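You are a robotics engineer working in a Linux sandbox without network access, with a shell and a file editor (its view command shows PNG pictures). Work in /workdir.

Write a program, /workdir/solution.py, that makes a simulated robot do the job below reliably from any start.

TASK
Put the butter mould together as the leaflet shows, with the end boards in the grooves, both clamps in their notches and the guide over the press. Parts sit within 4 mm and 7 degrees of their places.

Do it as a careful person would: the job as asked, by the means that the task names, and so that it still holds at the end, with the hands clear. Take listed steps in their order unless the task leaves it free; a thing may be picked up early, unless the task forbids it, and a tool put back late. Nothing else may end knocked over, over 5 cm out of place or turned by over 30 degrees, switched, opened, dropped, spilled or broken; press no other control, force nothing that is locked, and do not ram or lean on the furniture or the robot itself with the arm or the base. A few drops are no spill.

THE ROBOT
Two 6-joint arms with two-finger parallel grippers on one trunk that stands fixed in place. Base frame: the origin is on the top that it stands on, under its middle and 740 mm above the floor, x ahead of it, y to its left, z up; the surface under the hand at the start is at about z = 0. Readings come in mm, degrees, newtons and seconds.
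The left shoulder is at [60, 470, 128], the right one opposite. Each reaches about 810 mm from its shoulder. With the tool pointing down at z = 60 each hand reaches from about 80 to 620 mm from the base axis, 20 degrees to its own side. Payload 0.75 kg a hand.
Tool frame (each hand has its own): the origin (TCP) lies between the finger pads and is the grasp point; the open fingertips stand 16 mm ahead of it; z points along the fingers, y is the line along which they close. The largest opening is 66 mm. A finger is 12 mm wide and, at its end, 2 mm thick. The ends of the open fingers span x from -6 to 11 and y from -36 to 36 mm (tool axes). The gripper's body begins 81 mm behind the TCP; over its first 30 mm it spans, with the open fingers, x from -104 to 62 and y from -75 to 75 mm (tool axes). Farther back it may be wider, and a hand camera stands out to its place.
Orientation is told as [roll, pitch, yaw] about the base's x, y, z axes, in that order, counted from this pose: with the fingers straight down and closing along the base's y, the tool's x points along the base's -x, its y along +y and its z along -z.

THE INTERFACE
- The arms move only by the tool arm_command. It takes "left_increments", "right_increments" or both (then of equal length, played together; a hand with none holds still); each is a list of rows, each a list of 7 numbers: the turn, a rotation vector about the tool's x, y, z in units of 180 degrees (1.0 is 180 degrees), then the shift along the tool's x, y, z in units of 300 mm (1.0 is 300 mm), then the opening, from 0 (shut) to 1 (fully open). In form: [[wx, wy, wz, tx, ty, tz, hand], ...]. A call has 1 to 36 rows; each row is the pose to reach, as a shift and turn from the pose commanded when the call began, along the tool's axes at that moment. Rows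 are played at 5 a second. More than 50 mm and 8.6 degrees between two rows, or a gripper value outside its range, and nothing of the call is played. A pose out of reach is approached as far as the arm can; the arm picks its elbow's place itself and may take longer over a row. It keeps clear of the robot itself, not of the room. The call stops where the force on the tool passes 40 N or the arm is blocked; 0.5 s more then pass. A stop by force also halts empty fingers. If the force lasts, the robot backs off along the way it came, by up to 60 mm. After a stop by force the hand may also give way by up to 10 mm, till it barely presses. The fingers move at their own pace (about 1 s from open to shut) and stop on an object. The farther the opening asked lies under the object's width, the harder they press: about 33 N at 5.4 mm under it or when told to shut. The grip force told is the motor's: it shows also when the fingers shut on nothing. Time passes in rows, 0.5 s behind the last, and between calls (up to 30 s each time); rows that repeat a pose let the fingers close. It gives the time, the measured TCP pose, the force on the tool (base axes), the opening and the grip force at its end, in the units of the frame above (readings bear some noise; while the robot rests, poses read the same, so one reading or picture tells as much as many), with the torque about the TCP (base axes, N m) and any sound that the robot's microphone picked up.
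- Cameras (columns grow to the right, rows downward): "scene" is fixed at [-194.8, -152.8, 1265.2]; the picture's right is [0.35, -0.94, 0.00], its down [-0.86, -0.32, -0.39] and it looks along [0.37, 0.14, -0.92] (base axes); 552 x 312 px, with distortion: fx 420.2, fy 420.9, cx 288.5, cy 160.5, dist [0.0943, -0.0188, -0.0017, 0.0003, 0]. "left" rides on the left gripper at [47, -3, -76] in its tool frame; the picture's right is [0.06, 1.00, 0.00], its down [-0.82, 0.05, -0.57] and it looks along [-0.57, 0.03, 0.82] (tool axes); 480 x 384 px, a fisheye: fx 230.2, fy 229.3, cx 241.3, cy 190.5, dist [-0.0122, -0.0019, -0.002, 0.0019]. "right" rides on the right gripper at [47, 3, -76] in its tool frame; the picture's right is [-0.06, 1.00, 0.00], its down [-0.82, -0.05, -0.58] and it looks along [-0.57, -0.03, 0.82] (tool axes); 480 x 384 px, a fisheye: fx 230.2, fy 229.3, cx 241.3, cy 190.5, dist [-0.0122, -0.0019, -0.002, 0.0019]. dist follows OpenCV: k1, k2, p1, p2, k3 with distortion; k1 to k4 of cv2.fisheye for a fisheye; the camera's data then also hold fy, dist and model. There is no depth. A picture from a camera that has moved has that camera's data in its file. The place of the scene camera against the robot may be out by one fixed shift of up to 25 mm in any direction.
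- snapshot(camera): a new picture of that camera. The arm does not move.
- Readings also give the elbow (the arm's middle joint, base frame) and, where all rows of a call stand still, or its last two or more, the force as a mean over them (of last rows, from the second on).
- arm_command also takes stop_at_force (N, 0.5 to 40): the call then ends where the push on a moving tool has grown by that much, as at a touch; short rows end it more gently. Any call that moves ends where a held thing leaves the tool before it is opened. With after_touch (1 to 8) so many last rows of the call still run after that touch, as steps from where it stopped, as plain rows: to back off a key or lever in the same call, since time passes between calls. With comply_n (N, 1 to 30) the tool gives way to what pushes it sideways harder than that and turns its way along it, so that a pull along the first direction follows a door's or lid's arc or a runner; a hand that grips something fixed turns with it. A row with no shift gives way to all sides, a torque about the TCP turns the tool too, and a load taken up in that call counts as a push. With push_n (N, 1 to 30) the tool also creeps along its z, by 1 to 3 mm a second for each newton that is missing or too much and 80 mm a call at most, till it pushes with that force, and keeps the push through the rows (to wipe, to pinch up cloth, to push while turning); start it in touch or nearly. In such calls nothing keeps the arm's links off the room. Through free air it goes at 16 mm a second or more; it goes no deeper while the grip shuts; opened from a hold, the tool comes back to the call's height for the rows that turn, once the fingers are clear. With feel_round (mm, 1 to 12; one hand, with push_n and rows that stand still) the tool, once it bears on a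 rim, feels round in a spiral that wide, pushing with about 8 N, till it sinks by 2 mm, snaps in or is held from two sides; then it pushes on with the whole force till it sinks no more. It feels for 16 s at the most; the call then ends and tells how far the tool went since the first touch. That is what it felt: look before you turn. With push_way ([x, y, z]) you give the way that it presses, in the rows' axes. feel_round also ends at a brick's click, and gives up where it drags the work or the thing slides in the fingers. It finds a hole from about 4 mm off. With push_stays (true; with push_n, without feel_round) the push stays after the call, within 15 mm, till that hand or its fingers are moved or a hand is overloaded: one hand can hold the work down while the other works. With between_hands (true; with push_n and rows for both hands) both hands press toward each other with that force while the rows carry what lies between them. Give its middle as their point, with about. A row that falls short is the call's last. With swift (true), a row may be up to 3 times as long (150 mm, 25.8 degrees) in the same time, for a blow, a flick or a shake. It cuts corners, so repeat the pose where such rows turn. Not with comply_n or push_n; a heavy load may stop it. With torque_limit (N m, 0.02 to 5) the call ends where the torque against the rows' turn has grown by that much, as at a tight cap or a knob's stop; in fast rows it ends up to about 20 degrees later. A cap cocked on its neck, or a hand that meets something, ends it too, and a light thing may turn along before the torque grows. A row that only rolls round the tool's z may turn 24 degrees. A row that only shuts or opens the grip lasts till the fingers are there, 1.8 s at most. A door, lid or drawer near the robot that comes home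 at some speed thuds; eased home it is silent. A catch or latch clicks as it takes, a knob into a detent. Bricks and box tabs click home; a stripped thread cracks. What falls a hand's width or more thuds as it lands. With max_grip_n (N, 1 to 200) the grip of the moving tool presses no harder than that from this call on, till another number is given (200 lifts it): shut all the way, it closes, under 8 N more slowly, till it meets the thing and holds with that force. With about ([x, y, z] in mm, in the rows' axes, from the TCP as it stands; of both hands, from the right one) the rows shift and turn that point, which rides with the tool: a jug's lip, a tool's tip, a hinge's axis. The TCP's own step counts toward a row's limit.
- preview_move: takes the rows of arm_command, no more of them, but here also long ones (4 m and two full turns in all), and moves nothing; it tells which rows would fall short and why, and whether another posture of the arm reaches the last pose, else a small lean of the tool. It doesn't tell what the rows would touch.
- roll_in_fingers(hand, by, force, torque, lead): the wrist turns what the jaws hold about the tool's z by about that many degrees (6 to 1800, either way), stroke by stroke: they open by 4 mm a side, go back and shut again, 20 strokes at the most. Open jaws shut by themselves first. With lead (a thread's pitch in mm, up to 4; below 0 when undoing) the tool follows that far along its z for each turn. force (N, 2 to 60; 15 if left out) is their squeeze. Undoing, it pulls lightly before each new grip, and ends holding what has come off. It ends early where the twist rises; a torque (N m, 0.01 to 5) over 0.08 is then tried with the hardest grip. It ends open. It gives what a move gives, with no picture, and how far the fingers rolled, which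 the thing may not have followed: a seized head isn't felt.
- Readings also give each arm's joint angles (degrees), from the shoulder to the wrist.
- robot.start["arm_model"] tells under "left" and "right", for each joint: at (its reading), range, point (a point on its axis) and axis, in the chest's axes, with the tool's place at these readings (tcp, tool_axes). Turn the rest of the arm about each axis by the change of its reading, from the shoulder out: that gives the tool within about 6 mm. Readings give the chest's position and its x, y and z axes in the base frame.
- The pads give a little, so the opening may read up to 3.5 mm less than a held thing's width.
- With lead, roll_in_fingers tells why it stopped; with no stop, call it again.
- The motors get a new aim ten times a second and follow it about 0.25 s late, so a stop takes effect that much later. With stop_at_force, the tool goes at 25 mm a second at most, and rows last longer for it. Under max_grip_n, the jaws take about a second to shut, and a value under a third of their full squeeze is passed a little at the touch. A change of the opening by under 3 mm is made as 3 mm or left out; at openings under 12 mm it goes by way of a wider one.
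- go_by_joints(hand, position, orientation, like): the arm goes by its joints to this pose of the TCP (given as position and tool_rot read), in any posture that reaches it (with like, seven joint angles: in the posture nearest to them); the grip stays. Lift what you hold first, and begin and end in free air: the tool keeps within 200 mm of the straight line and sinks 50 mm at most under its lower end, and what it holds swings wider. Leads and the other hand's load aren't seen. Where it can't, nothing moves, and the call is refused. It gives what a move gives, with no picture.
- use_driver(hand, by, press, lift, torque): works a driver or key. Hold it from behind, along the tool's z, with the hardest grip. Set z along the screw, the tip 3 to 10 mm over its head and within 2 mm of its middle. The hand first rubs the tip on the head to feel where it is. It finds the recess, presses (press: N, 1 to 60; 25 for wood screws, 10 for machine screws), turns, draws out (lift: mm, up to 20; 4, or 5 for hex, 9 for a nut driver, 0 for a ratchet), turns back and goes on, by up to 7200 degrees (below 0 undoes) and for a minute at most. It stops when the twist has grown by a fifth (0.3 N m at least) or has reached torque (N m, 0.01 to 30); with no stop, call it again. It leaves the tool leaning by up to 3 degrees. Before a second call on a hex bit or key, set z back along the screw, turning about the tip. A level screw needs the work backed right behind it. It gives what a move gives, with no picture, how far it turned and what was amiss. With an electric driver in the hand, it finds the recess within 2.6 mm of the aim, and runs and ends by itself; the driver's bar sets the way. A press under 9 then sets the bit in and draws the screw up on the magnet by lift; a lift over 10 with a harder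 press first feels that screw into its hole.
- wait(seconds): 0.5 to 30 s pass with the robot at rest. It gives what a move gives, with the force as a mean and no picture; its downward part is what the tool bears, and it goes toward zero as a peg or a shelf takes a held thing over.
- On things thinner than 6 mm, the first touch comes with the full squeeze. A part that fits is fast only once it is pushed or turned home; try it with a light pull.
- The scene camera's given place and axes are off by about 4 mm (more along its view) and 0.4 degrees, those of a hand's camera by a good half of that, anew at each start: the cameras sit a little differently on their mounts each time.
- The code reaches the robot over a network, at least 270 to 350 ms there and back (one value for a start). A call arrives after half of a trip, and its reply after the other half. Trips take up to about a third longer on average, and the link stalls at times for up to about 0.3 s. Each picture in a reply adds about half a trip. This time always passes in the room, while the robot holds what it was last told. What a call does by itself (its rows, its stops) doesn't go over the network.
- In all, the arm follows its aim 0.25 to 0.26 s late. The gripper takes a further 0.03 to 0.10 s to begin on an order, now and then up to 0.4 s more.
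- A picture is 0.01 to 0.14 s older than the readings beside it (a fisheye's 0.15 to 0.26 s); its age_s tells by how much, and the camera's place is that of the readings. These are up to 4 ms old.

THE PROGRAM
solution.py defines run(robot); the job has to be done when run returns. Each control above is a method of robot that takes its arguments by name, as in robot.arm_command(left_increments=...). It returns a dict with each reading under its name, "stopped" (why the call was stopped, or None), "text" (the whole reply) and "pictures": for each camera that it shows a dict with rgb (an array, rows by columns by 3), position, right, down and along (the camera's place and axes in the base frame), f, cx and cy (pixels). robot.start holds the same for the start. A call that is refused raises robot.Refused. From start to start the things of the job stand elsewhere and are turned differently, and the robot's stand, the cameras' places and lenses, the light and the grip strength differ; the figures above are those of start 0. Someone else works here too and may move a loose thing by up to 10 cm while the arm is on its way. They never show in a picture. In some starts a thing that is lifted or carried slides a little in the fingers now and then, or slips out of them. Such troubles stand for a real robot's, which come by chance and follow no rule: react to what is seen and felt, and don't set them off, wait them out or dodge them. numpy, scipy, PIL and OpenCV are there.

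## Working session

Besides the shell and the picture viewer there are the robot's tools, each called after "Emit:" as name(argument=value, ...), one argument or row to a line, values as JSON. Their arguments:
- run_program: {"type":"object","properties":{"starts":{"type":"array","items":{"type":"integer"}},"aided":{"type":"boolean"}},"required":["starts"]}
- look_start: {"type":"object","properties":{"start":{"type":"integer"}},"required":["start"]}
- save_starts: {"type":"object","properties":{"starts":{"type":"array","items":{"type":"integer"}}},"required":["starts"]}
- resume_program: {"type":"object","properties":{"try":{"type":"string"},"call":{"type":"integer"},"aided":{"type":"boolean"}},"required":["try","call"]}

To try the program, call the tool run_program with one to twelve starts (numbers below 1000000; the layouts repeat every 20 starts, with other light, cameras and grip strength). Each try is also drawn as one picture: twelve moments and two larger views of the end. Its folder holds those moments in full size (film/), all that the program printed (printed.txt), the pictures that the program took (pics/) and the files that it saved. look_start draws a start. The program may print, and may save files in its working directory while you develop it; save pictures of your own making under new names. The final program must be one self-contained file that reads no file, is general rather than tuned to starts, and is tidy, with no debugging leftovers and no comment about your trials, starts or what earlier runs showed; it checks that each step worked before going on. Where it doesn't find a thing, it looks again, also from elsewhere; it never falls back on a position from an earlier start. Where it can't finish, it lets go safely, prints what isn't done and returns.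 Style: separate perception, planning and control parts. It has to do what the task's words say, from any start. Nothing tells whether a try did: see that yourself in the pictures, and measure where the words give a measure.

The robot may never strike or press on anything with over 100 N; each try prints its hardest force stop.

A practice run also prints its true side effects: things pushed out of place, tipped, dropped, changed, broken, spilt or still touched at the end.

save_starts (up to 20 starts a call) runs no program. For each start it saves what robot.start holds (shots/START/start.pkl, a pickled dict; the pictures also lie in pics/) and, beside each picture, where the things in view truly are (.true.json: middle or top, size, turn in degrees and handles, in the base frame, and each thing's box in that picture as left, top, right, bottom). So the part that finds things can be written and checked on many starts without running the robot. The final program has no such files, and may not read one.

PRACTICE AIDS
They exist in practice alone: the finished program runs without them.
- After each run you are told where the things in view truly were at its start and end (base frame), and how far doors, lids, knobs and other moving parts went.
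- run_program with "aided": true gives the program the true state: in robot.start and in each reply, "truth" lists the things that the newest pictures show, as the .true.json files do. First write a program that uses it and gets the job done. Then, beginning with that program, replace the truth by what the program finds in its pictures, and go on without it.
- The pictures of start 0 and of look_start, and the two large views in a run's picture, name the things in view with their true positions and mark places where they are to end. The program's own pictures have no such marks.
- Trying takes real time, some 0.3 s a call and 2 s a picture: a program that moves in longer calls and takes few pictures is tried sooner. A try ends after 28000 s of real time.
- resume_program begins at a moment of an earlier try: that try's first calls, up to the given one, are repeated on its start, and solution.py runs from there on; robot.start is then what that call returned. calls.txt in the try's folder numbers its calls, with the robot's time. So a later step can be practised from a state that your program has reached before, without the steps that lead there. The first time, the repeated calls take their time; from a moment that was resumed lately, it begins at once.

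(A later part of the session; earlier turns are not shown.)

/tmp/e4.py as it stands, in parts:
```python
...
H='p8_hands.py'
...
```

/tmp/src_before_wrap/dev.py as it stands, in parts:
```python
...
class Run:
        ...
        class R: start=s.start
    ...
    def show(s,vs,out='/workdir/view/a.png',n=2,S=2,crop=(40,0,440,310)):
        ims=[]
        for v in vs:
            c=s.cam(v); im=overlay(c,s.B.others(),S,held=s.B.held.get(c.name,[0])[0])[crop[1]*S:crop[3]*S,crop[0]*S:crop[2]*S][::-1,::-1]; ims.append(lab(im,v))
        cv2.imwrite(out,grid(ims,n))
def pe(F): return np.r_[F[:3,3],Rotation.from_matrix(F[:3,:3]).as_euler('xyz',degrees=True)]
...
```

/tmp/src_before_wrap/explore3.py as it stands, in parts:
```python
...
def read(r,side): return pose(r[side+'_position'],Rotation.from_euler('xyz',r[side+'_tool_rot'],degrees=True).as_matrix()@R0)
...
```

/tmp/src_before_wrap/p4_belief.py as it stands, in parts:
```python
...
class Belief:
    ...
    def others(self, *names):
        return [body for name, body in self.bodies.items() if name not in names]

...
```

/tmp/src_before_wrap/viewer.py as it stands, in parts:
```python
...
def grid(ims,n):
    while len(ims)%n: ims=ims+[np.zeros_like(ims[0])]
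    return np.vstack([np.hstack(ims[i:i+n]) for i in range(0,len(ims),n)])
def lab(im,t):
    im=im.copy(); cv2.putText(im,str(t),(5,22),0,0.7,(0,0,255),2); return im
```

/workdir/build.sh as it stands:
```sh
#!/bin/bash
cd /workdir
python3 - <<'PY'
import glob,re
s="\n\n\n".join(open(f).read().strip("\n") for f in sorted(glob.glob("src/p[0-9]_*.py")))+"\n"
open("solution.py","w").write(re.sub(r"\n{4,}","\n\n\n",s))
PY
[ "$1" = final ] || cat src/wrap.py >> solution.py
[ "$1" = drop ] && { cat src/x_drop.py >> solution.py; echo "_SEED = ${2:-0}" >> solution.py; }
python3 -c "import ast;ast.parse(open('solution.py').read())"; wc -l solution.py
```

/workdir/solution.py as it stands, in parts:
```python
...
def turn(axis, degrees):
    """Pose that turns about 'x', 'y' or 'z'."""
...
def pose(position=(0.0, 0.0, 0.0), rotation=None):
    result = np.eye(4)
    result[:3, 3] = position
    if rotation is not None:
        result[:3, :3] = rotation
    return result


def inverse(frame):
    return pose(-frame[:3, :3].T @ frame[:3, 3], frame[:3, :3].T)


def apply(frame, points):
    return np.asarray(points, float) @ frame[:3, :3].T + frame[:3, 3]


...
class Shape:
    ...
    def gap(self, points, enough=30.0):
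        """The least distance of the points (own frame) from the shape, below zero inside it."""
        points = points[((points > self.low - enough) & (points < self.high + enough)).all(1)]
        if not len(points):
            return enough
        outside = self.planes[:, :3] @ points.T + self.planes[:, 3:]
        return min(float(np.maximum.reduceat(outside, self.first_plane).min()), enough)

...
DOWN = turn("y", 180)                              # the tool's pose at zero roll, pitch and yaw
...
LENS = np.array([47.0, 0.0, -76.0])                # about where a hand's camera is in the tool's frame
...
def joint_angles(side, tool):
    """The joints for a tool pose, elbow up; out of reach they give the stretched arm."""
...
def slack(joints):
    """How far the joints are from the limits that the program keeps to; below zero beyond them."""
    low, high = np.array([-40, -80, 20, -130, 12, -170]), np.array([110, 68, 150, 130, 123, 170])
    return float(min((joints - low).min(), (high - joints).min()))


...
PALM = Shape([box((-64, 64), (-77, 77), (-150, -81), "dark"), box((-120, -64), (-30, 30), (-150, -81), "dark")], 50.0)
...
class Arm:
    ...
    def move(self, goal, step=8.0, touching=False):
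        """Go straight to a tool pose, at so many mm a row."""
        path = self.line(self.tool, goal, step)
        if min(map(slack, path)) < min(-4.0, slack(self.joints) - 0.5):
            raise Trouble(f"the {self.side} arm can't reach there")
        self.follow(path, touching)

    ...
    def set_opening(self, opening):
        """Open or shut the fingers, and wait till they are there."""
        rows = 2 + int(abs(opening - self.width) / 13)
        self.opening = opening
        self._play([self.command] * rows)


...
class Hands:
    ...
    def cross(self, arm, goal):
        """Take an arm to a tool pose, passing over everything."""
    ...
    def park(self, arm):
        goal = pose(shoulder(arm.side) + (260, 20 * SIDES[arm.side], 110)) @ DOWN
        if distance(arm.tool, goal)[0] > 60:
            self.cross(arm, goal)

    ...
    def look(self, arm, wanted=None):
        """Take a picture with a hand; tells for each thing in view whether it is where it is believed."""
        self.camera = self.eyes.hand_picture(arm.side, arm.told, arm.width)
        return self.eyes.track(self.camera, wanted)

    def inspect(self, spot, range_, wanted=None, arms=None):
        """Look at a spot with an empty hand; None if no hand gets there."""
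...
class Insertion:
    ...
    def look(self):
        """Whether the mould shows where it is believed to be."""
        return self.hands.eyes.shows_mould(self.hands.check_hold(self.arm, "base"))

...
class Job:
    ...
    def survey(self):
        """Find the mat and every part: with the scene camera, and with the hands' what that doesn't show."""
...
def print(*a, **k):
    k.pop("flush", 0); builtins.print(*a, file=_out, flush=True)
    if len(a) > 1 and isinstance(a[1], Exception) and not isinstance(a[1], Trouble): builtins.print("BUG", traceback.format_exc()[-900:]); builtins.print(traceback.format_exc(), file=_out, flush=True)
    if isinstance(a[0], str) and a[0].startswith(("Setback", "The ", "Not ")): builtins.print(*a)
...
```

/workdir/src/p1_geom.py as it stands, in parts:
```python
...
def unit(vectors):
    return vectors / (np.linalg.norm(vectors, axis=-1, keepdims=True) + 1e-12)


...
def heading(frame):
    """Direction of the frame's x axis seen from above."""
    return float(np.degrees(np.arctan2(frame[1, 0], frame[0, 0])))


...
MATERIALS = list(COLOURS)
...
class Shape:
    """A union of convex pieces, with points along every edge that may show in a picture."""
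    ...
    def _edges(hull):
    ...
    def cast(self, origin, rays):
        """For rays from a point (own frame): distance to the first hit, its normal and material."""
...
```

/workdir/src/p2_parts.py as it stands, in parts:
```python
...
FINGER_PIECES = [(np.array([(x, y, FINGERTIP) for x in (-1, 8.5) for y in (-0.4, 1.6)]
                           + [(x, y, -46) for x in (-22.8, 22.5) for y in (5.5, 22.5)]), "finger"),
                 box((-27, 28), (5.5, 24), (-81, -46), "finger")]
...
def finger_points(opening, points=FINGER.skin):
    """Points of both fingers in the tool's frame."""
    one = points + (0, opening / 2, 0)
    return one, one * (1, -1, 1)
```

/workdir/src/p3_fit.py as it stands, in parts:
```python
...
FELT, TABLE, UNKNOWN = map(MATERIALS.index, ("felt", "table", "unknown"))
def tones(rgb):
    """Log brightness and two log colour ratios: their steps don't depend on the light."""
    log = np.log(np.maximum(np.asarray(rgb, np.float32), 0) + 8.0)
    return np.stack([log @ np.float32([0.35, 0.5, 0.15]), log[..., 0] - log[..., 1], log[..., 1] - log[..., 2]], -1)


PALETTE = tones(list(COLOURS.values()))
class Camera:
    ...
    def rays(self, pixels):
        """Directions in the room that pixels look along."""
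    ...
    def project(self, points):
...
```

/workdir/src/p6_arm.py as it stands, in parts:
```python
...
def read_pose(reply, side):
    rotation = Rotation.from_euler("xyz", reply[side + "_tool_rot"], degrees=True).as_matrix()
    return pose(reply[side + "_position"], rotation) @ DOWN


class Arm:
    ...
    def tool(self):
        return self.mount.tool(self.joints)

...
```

```bash
cd /workdir; export OMP_NUM_THREADS=1; cat > src/x_hand.py <<'E'

def _explore(robot):
    job = Job(robot); H = job.hands; L, R = H.arms['left'], H.arms['right']
    job.survey()
    for arm in (R, L):
        H.inspect(job.belief['base'].middle + (30, 0, 0), 270.0, 'base', arms=[arm])
        H.inspect(job.belief['base'].middle + (80, 0, 0), 220.0, 'base', arms=[arm])
    H.park(L)
    spot = np.array([330.0, -70.0, 220.0])
    H.cross(R, pose(spot) @ DOWN)
    view = pose((330, 62, 240)) @ turn('z', -90) @ turn('y', -55) @ DOWN
    H.cross(L, pose((0, 80, 0)) @ view); L.move(view)
    for yaw, opening in ((0, 66), (30, 66), (60, 66), (90, 66), (90, 20), (-45, 66), (-90, 66), (-90, 0)):
        R.opening = opening
        R.move(pose(spot) @ turn('z', yaw) @ DOWN, 20.0); R.set_opening(opening)
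        H.look(L)
_run = _explore
E
./build.sh; cat src/x_hand.py >> solution.py; python3 - <<'E'
exec(open('src/dev.py').read())
view = pose((330, 62, 240)) @ turn('z', -90) @ turn('y', -55) @ DOWN
q=joint_angles('left',view); print(apply(view,LENS),q,slack(q))
for yaw in (0,30,60,90,-45,-90):
    T=pose((330,-70,220))@turn('z',yaw)@DOWN; print(PALM.gap(apply(inverse(view)@T,PALM.skin),80),slack(joint_angles('right',T)))
E
```

```text
2755 solution.py
[330.   151.21 245.09] [ 42.14   2.5  101.09  54.81  48.01 -75.86] 36.00557986554664
51.488425710258554 23.489313223000764
33.72596874971404 23.489313223000764
17.14707486622933 23.489313223000764
16.264887805831904 23.489313223000764
32.89199000763165 23.48931322300075
62.13740228601543 23.48931322300075
```

Emit:
run_program(
  starts=[1],
  aided=true,
)

```text
start 1: the program ran to its end; ended at 127 s after 43 calls; force stops 0; side effects: none; picture: runs/022_start1/film.png
truly, at the start (base frame, mm): butter mould base middle [249.0, 5.0, 23.0], turned -86.0 degrees; long mould side middle [249.0, 170.0, 48.0], turned -176.0 degrees; mould end board middle [225.0, -167.0, 44.0], turned -86.0 degrees; mould clamp middle [330.0, -293.0, 19.0], turned -86.0 degrees; long mould side middle [244.0, 245.0, 48.0], turned 4.0 degrees; mould end board middle [229.0, -232.0, 44.0], turned -86.0 degrees; mould clamp middle [423.0, -231.0, 25.0], turned 12.0 degrees; butter press middle [285.0, 337.0, 55.0], turned 76.0 degrees; press guide middle [410.0, -43.0, 25.0], turned -105.0 degrees; butter mould board middle [314.0, 9.0, 12.0], turned -86.0 degrees; butter mould leaflet middle [631.0, -93.0, 133.0], turned -91.0 degrees
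truly, at the end (base frame, mm): butter mould base middle [249.0, 5.0, 23.0], turned -86.0 degrees; long mould side middle [249.0, 170.0, 48.0], turned -176.0 degrees; mould end board middle [225.0, -167.0, 44.0], turned -86.0 degrees; mould clamp middle [330.0, -293.0, 19.0], turned -86.0 degrees; long mould side middle [244.0, 245.0, 48.0], turned 4.0 degrees; mould end board middle [229.0, -232.0, 44.0], turned -86.0 degrees; mould clamp middle [423.0, -231.0, 25.0], turned 12.0 degrees; butter press middle [285.0, 337.0, 55.0], turned 76.0 degrees; press guide middle [410.0, -43.0, 25.0], turned -105.0 degrees; butter mould board middle [314.0, 9.0, 12.0], turned -86.0 degrees; butter mould leaflet middle [631.0, -93.0, 133.0], turned -91.0 degrees
```

```bash
cd /workdir; export OMP_NUM_THREADS=1; ./build.sh; cat > src/t_hand2.py <<'E'
import sys
exec(open('src/dev.py').read())
R=Run('022_start1'); B=R.B; ims=[]
for v in map(int,sys.argv[1:]):
    cam=R.cam(v); j=R.views[v][0]
    while R.log[j][0]=='snapshot': j-=1
    r=R.log[j][2]; tool=B.mounts['right'].tool(joint_angles('right',read_pose(r,'right'))); w=r['right_grip_width']
    # pinhole view centred on the hand
    eye=cam.frame[:3,3]; c=apply(tool,(0,0,-50)); z=unit(c-eye); x=unit(np.cross(z,(0,0,1))); y=np.cross(z,x); D=np.linalg.norm(c-eye); S=4.0; W,Hh=900,760
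    u,vv=np.meshgrid(np.arange(W)-W/2,np.arange(Hh)-Hh/2); P=c+(u[...,None]*x+vv[...,None]*y)/S
    im=cv2.remap((np.clip(cam.rgb/255,0,1)**0.5*255)[...,::-1].astype(np.uint8),cam.project(P).astype(np.float32),None,cv2.INTER_CUBIC)
    def pr(p): d=p-eye; return np.stack([d@x/(d@z)*D*S+W/2,d@y/(d@z)*D*S+Hh/2],-1)
    def wire(cc,col):
        for (a,b),_ in Shape._edges(ConvexHull(cc)): cv2.polylines(im,[pr(apply(tool,[a,b])).round().astype(np.int32)],False,col,1)
    for cc,_ in FINGER_PIECES+(KNUCKLE if 'KNUCKLE' in globals() else []):
        for p in finger_points(w,cc): wire(p,(0,0,255))
    for k in range(0,len(PALM.corners),8): wire(PALM.corners[k:k+8],(0,255,0))
    ims.append(lab(im,'v%d yaw%.0f w%.0f D%.0f'%(v,heading(tool@inverse(DOWN)),w,D)))
cv2.imwrite('view/a.png',grid(ims,2))
E
python3 src/t_hand2.py 4 7 8 10
```

```text
2755 solution.py
```

View /workdir/view/a.png

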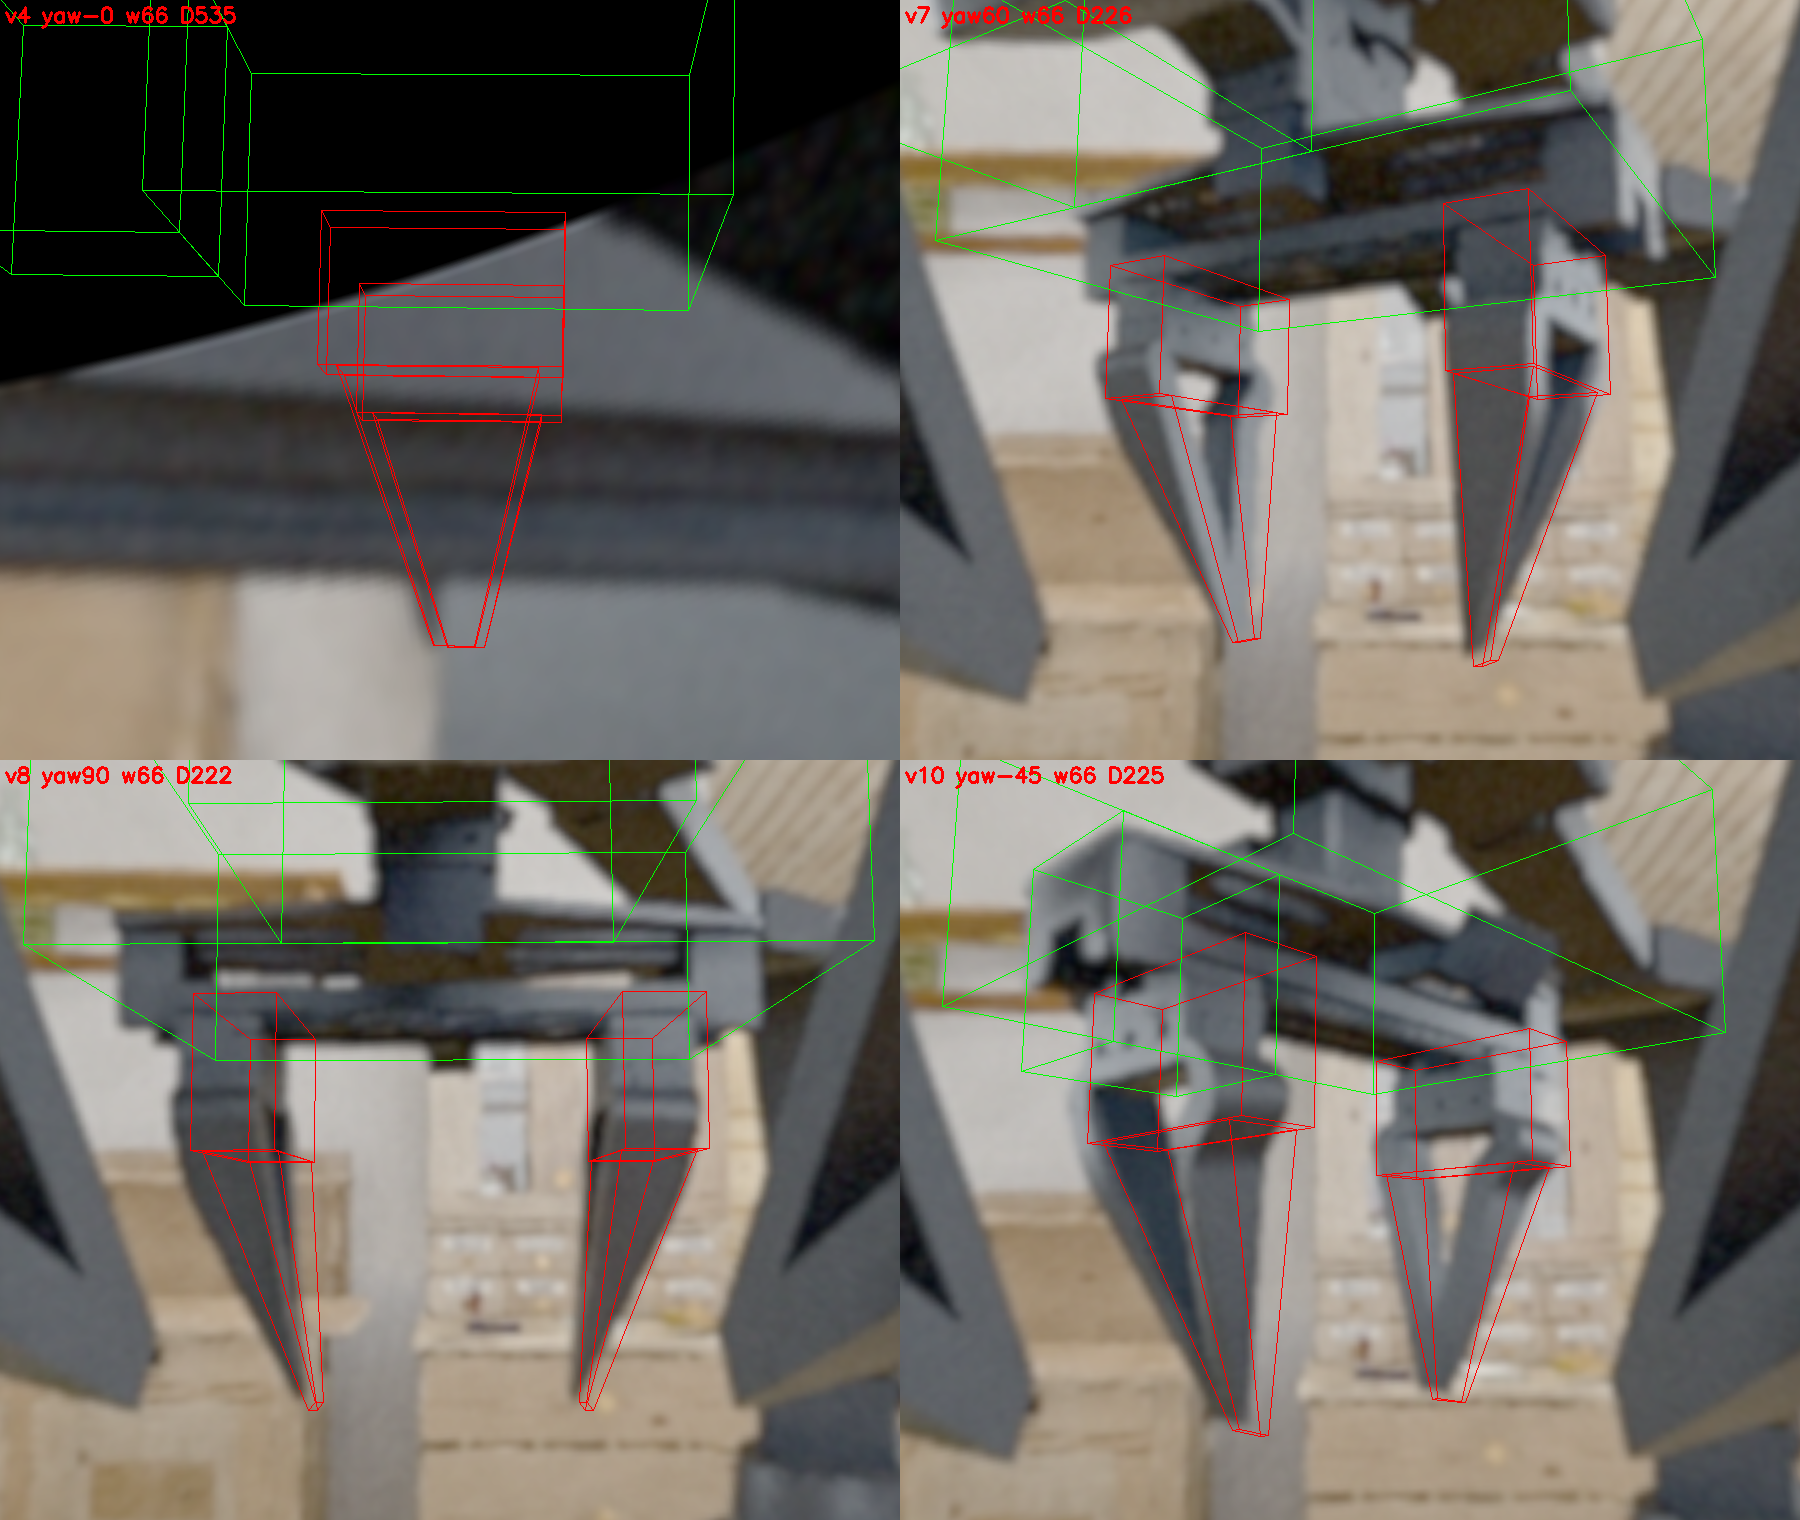

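```bash
cd /workdir; export OMP_NUM_THREADS=1; python3 - <<'E'
exec(open('src/dev.py').read())
R=Run('021_start142'); B=R.B
for v,calls in ((85,range(291,300)),(122,range(412,420))):
    R.cam(v)
    print('guide',pe(B['guide'].frame),'clamp',pe(B['clamp 2'].frame))
    for j in calls:
        if R.log[j][0]=='snapshot': continue
        r=R.log[j][2]; tool=B.mounts['right'].tool(joint_angles('right',read_pose(r,'right'))); w=r['right_grip_width']
        c=apply(inverse(tool)@B['clamp 2'].frame,[(x,y,38) for x in(-63,63) for y in(-7,7)]); c=c[np.linalg.norm(c,axis=1).argsort()[:2]]
        print(j,pe(tool@inverse(DOWN)),w,'gap fingers %.1f palm %.1f'%(B['clamp 2'].shape.gap(apply(inverse(B['clamp 2'].frame)@tool,np.vstack(finger_points(w)))),B['clamp 2'].shape.gap(apply(inverse(B['clamp 2'].frame)@tool,PALM.skin))),c.round(0).tolist(),r['right_wrist_force'],r['right_moment'])
R.show([84,85,122,123],n=2,crop=(0,0,480,384))
E
```

```text
guide [414.21 -12.93  10.54  -1.2    0.23  77.11] clamp [309.53  32.78  70.53  -1.12   0.51 -55.17]
291 [414.83 -15.77  67.57  -1.43  -5.62  77.13] 65.9 gap fingers 5.4 palm 30.0 [[9.0, 60.0, -43.0], [19.0, 70.0, -44.0]] [11.3, 16.2, -0.1] [-0.19, 0.12, -0.03]
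293 [410.98 -13.47  64.96  -1.54  -5.71  77.51] 65.9 gap fingers 3.3 palm 30.0 [[10.0, 56.0, -46.0], [20.0, 65.0, -47.0]] [10.4, 15.0, -0.2] [-0.18, 0.15, 0.02]
294 [421.42 -19.82  46.22  -1.43  -6.02  76.65] 65.5 gap fingers 9.4 palm 14.2 [[5.0, 67.0, -64.0], [15.0, 76.0, -66.0]] [2.8, 0.9, 4.6] [-0.1, 0.3, 0.15]
295 [420.33 -19.32  43.33  -1.34  -5.91  76.45] 65.4 gap fingers 8.3 palm 11.5 [[5.0, 66.0, -67.0], [15.0, 75.0, -68.0]] [1.4, -5.2, 3.4] [0.21, 0.31, 0.13]
296 [420.23 -19.32  42.93  -1.34  -5.81  76.45] 65.2 gap fingers 8.3 palm 11.1 [[5.0, 66.0, -67.0], [15.0, 75.0, -69.0]] [3.1, -2.3, 5.5] [0.15, 0.44, 0.12]
297 [420.13 -19.42  42.63  -1.34  -5.81  76.45] 65.2 gap fingers 8.3 palm 10.8 [[5.0, 66.0, -68.0], [15.0, 75.0, -69.0]] [1.8, -5.7, 5.7] [0.16, 0.43, 0.15]
298 [ 317.65 -440.65  239.      1.1    -0.99    1.44] 65.9 gap fingers 30.0 palm 30.0 [[-31.0, 415.0, 139.0], [-43.0, 422.0, 140.0]] [6.9, 1.1, 3.8] [-0.11, 0.14, 0.03]
guide [415.3  -12.5   10.77  -1.25   0.14  77.19] clamp [309.37  34.73  72.21   0.44   0.28 125.17]
412 [413.77 -12.6   62.65  -0.99   0.4   77.26] 65.9 gap fingers 4.6 palm 30.0 [[14.0, 60.0, -49.0], [24.0, 69.0, -49.0]] [13.6, 17.1, 1.4] [-0.13, 0.17, -0.03]
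414 [417.22 -10.92  57.85  -1.88  -1.52  77.85] 65.7 gap fingers 6.6 palm 24.2 [[14.0, 62.0, -55.0], [24.0, 72.0, -56.0]] [6.3, 7.3, 9.0] [-0.05, 0.64, 0.19]
415 [421.48 -22.78  29.7   -0.99   1.8   76.48] 65.9 gap fingers 8.8 palm -0.9 [[9.0, 69.0, -82.0], [19.0, 78.0, -82.0]] [-7.5, -14.1, 2.5] [0.33, 0.23, 0.15]
416 [420.33 -17.54  33.72  -1.29   0.8   76.56] 65.5 gap fingers 7.9 palm 2.6 [[12.0, 66.0, -78.0], [23.0, 76.0, -78.0]] [10.2, 9.0, -0.3] [-0.08, 0.28, 0.18]
417 [417.47 -15.06  37.31  -1.3    0.52  76.36] 65.4 gap fingers 4.7 palm 6.2 [[14.0, 63.0, -74.0], [24.0, 72.0, -75.0]] [11.7, 9.2, -2.7] [0.13, -0.01, 0.11]
418 [414.5  -13.15  39.63  -1.     0.22  76.57] 46.9 gap fingers 9.3 palm 8.8 [[14.0, 60.0, -72.0], [25.0, 69.0, -72.0]] [11.4, 9.9, 0.2] [0.03, 0.2, 0.08]
419 [401.67  -6.5   65.06  -0.21   0.73  77.29] 46.9 gap fingers 4.6 palm 30.0 [[17.0, 47.0, -45.0], [28.0, 57.0, -45.0]] [0.9, 1.9, -5.1] [0.13, -0.16, 0.03]
```

View /workdir/view/a.png

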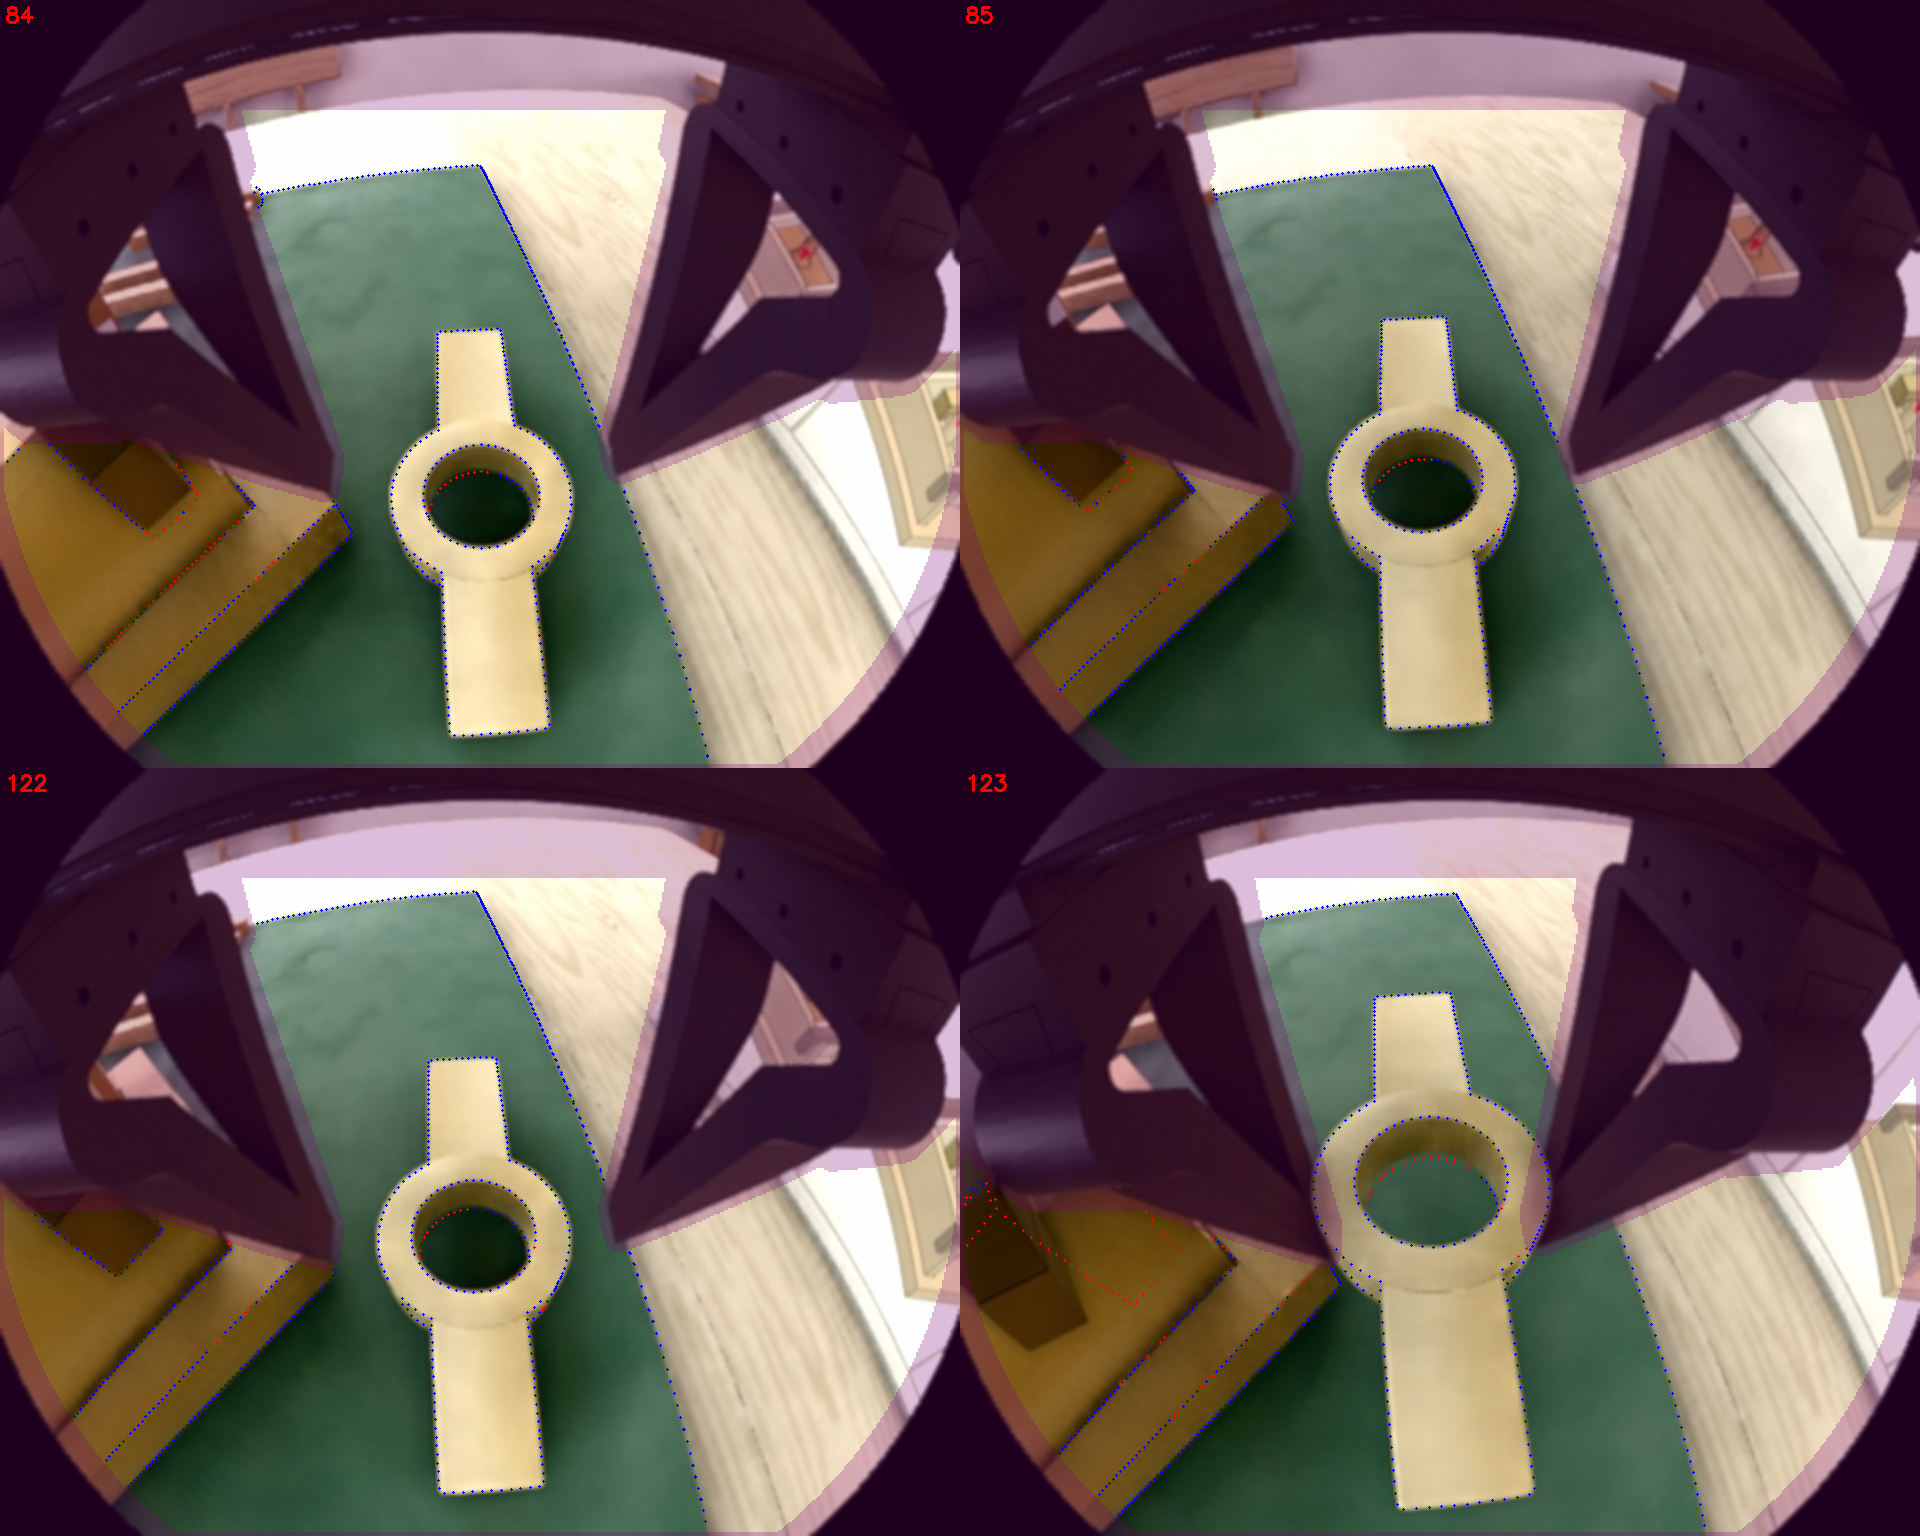

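```bash
cd /workdir; export OMP_NUM_THREADS=1; cp -r src src_v021; cat src/t_plan.py; cat > src/t_cast2.py <<'E'
import sys
exec(open('src/dev.py').read())
np.set_printoptions(precision=2,floatmode='fixed',sign=' ')
for path in sys.argv[1:]:
    R=Run(path); B=R.B; D={'left':[],'right':[]}
    for v in range(0,min(len(R.views),90),5):
        cam=R.cam(v); seen=tones(cam.rgb[::6,::6]); rays=cam.rays(6*np.indices(seen.shape[:2])[::-1].reshape(2,-1).T); seen=seen.reshape(-1,3)
        depth,_,ex=cast(B.others(),cam.frame[:3,3],rays); us=cam.usable[::6,::6].ravel()>0
        ahead=cam.frame[0,3]+depth*rays[:,0]; o=[]
        for k in (TABLE,FELT,MATERIALS.index('pale')):
            sel=us&(ex==k)&((ahead<470)|(k!=TABLE)); e=seen[sel]-PALETTE[k]
            o.append(np.median(e[e[:,0]>=np.median(e[:,0])],axis=0) if sel.sum()>40 else np.full(3,np.nan))
        D[cam.name].append(o)
    for s,d in D.items():
        d=np.array(d); print(path[-3:],s[0],'table',np.nanmedian(d[:,0],0),'felt-table',np.nanmedian(d[:,1]-d[:,0],0),np.nanstd(d[:,1]-d[:,0],0),'pale-table',np.nanmedian(d[:,2]-d[:,0],0),'pale-felt',np.nanmedian(d[:,2]-d[:,1],0),flush=True)
E
python3 src/t_cast2.py 021_start13{2,3,4,5,6,7} > /tmp/c1 2>&1 & python3 src/t_cast2.py 021_start1{38,39,40,41,42,43} > /tmp/c2 2>&1; wait; cat /tmp/c1 /tmp/c2
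```

```text
exec(open('src/dev.py').read())
class Rb: pass
for n in [int(a) for a in sys.argv[1:]] or range(20):
    s,T=shot(n); t0=time.time(); r=Rb(); r.start=s
    B=Belief({k:HandMount(k,np.eye(4)) for k in SIDES}); arms={k:Arm(r,k,B.mounts[k]) for k in SIDES}; A=list(arms.values())
    for k,f in T.items(): B.put(k,f,spread(1,1))
    out=''
    if not workable(B,arms,T['base'],SEATS,(0,-18,18)):
        p=plan_base_move(B,arms)
        while not p:
            name,way=plan_clearing(B,arms); g=plan_lifting(B,A,name).lifting; g.arm.width=g.width
            f=free_place(B,g.arm,name,g.hold,way); out+='aside %s %s->%s '%(name,B[name].frame[:2,3].round(),f[:2,3].round()); B[name].frame=f
            p=plan_base_move(B,arms)
        g,goal=p.lifting,p.goal; out+='%s%s->%s %.0fmm %.0fdeg yaw %.0f'%(g.arm.side[0],T['base'][:2,3].round(),goal[:2,3].round(),*distance(T['base'],goal),wrap(heading(goal),180)); B['base'].frame=goal
    t1=time.time(); seated={}
    for name in NAMES[2:]:
        if name not in B.bodies: out+=' (skip)'; continue
        goals={k:seat_frame(B,k,seated) for k in SEATS if kind_of(k)==kind_of(name) and k not in seated}
        p=plan_direct(B,A,name,goals)
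        if not p and lean(B[name].frame)>15:
            p=plan_handover(B,A,name,goals)
            if p: out+=' [ho %s o%.0f w%.0f]'%(p.lifting.arm.side,p.lifting.opening,p.lifting.width)
        if not p: out+=' NONE:'+name; break
        g,seat,half=p.putting,p.seat,p.half; f=seat_frame(B,seat,seated)@half; q=g.arm.mount.joints(shift(z=HANDLING[kind_of(name)].gates[0]+HOVER)@f@g.hold)
        out+=' %s%s:t%.0f,x%.0f,o%.0f,e%.0f'%(name[0],g.arm.side[0].upper(),180-lean(g.hold),apply(g.hold,(0,0,16))[0],g.opening,q[2]); B[name].frame=f; seated[seat]=name
    print(n,out,'%.1f+%.1f'%(t1-t0,time.time()-t1),flush=True)
132 l table [-0.04 -0.06 -0.00] felt-table [ 0.12  0.11 -0.04] [ 0.13  0.02  0.04] pale-table [-0.12  0.02 -0.03] pale-felt [-0.24 -0.08  0.02]
132 r table [ 0.23  0.03  0.02] felt-table [ 0.13  0.19 -0.04] [ 0.09  0.07  0.03] pale-table [-0.35  0.11  0.02] pale-felt [-0.37 -0.12  0.04]
133 l table [ 0.14 -0.02  0.03] felt-table [ 0.26  0.16 -0.08] [ 0.04  0.02  0.02] pale-table [-0.18  0.03 -0.03] pale-felt [-0.44 -0.13  0.05]
133 r table [ 0.15  0.03  0.04] felt-table [ 0.20  0.17 -0.08] [ 0.11  0.03  0.03] pale-table [-0.31  0.03 -0.03] pale-felt [-0.52 -0.15  0.05]
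134 l table [-0.15  0.04  0.07] felt-table [ 0.04 -0.00 -0.01] [ 0.19  0.04  0.05] pale-table [-0.16  0.02 -0.02] pale-felt [-0.20  0.00  0.00]
134 r table [ 0.06 -0.02  0.01] felt-table [-0.03  0.05 -0.00] [ 0.10  0.04  0.02] pale-table [-0.30  0.03 -0.00] pale-felt [-0.25  0.00  0.01]
135 l table [-0.01 -0.06 -0.04] felt-table [-0.05  0.10 -0.04] [ 0.12  0.03  0.02] pale-table [-0.40  0.04  0.02] pale-felt [-0.37 -0.07  0.05]
135 r table [-0.01 -0.00  0.01] felt-table [ 0.02  0.09 -0.04] [ 0.13  0.04  0.03] pale-table [-0.38  0.03 -0.02] pale-felt [-0.30 -0.06  0.01]
136 l table [ 0.11  0.00  0.01] felt-table [ 0.23  0.20 -0.07] [ 0.11  0.02  0.02] pale-table [-0.21  0.03 -0.03] pale-felt [-0.48 -0.17  0.05]
136 r table [ 0.05 -0.02  0.00] felt-table [ 0.18  0.15 -0.07] [ 0.12  0.03  0.03] pale-table [-0.13  0.01 -0.04] pale-felt [-0.33 -0.15  0.02]
137 l table [-0.10 -0.05 -0.02] felt-table [ 0.07  0.05 -0.06] [ 0.10  0.03  0.02] pale-table [-0.18  0.03 -0.02] pale-felt [-0.27 -0.01  0.04]
137 r table [ 0.05 -0.03 -0.01] felt-table [ 0.07  0.08 -0.07] [ 0.07  0.02  0.01] pale-table [-0.23  0.03 -0.02] pale-felt [-0.33 -0.05  0.04]
138 l table [ 0.10 -0.02  0.03] felt-table [ 0.17  0.14 -0.07] [ 0.11  0.04  0.01] pale-table [-0.27  0.03 -0.02] pale-felt [-0.43 -0.10  0.05]
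138 r table [ 0.07 -0.09 -0.07] felt-table [ 0.10  0.10 -0.06] [ 0.15  0.03  0.03] pale-table [-0.28  0.03 -0.02] pale-felt [-0.35 -0.06  0.04]
139 l table [ 0.10 -0.00  0.02] felt-table [ 0.14  0.12 -0.06] [ 0.18  0.02  0.05] pale-table [-0.20  0.03 -0.01] pale-felt [-0.35 -0.09  0.06]
139 r table [ 0.17  0.00  0.00] felt-table [ 0.11  0.15 -0.04] [ 0.11  0.04  0.02] pale-table [-0.24  0.04  0.00] pale-felt [-0.34 -0.11  0.04]
140 l table [-0.14 -0.02 -0.01] felt-table [-0.08 -0.01  0.04] [ 0.14  0.05  0.04] pale-table [-0.38  0.05  0.04] pale-felt [-0.30  0.07  0.03]
140 r table [-0.23  0.04  0.03] felt-table [-0.16 -0.03  0.03] [ 0.21  0.04  0.04] pale-table [-0.44  0.04  0.01] pale-felt [-0.13  0.07 -0.03]
141 l table [ 0.05 -0.02  0.03] felt-table [ 0.13  0.11 -0.06] [ 0.09  0.01  0.02] pale-table [-0.22  0.02 -0.02] pale-felt [-0.35 -0.09  0.04]
141 r table [ 0.31 -0.07 -0.08] felt-table [ 0.48  0.20  0.04] [ 0.05  0.02  0.01] pale-table [-0.11 -0.00 -0.14] pale-felt [-0.60 -0.20 -0.18]
142 l table [ 0.16 -0.02 -0.01] felt-table [ 0.05  0.13 -0.04] [ 0.11  0.02  0.02] pale-table [-0.19  0.02 -0.03] pale-felt [-0.31 -0.10  0.02]
142 r table [ 0.23 -0.00  0.05] felt-table [ 0.11  0.15 -0.05] [ 0.09  0.04  0.03] pale-table [-0.30  0.04 -0.01] pale-felt [-0.36 -0.14  0.01]
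143 l table [-0.17 -0.07 -0.02] felt-table [ 0.08  0.04 -0.07] [ 0.18  0.05  0.03] pale-table [-0.21  0.02 -0.03] pale-felt [-0.29 -0.02  0.04]
143 r table [ 0.03 -0.02 -0.03] felt-table [ 0.07  0.09 -0.07] [ 0.06  0.03  0.02] pale-table [-0.30  0.04 -0.01] pale-felt [-0.37 -0.06  0.06]
```

```bash
cd /workdir && ls && wc -l src/p*.py && cat build.sh && cat src/ed.py
```

```text
build.sh
old
pics
runs
shots
solution.py
src
src_v010
src_v011
src_v014
src_v016
src_v018
src_v019
src_v021
start0
view
    18 src/p0_head.py
   230 src/p1_geom.py
   181 src/p2_parts.py
   347 src/p3_fit.py
   169 src/p4_belief.py
   519 src/p5_eyes.py
   120 src/p6_arm.py
   437 src/p7_plan.py
   433 src/p8_hands.py
   222 src/p9_job.py
    14 src/plot.py
  2690 total
#!/bin/bash
cd /workdir
python3 - <<'PY'
import glob,re
s="\n\n\n".join(open(f).read().strip("\n") for f in sorted(glob.glob("src/p[0-9]_*.py")))+"\n"
open("solution.py","w").write(re.sub(r"\n{4,}","\n\n\n",s))
PY
[ "$1" = final ] || cat src/wrap.py >> solution.py
[ "$1" = drop ] && { cat src/x_drop.py >> solution.py; echo "_SEED = ${2:-0}" >> solution.py; }
python3 -c "import ast;ast.parse(open('solution.py').read())"; wc -l solution.py
def sub(f,a,b):
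    f='/workdir/src/'+f; s=open(f).read(); assert s.count(a)==1,(f,a,s.count(a)); open(f,'w').write(s.replace(a,b))
def between(f,a,b,new):
    f='/workdir/src/'+f; s=open(f).read(); i=s.index(a); j=s.index(b,i) if b else len(s); open(f,'w').write(s[:i]+new+s[j:])
```

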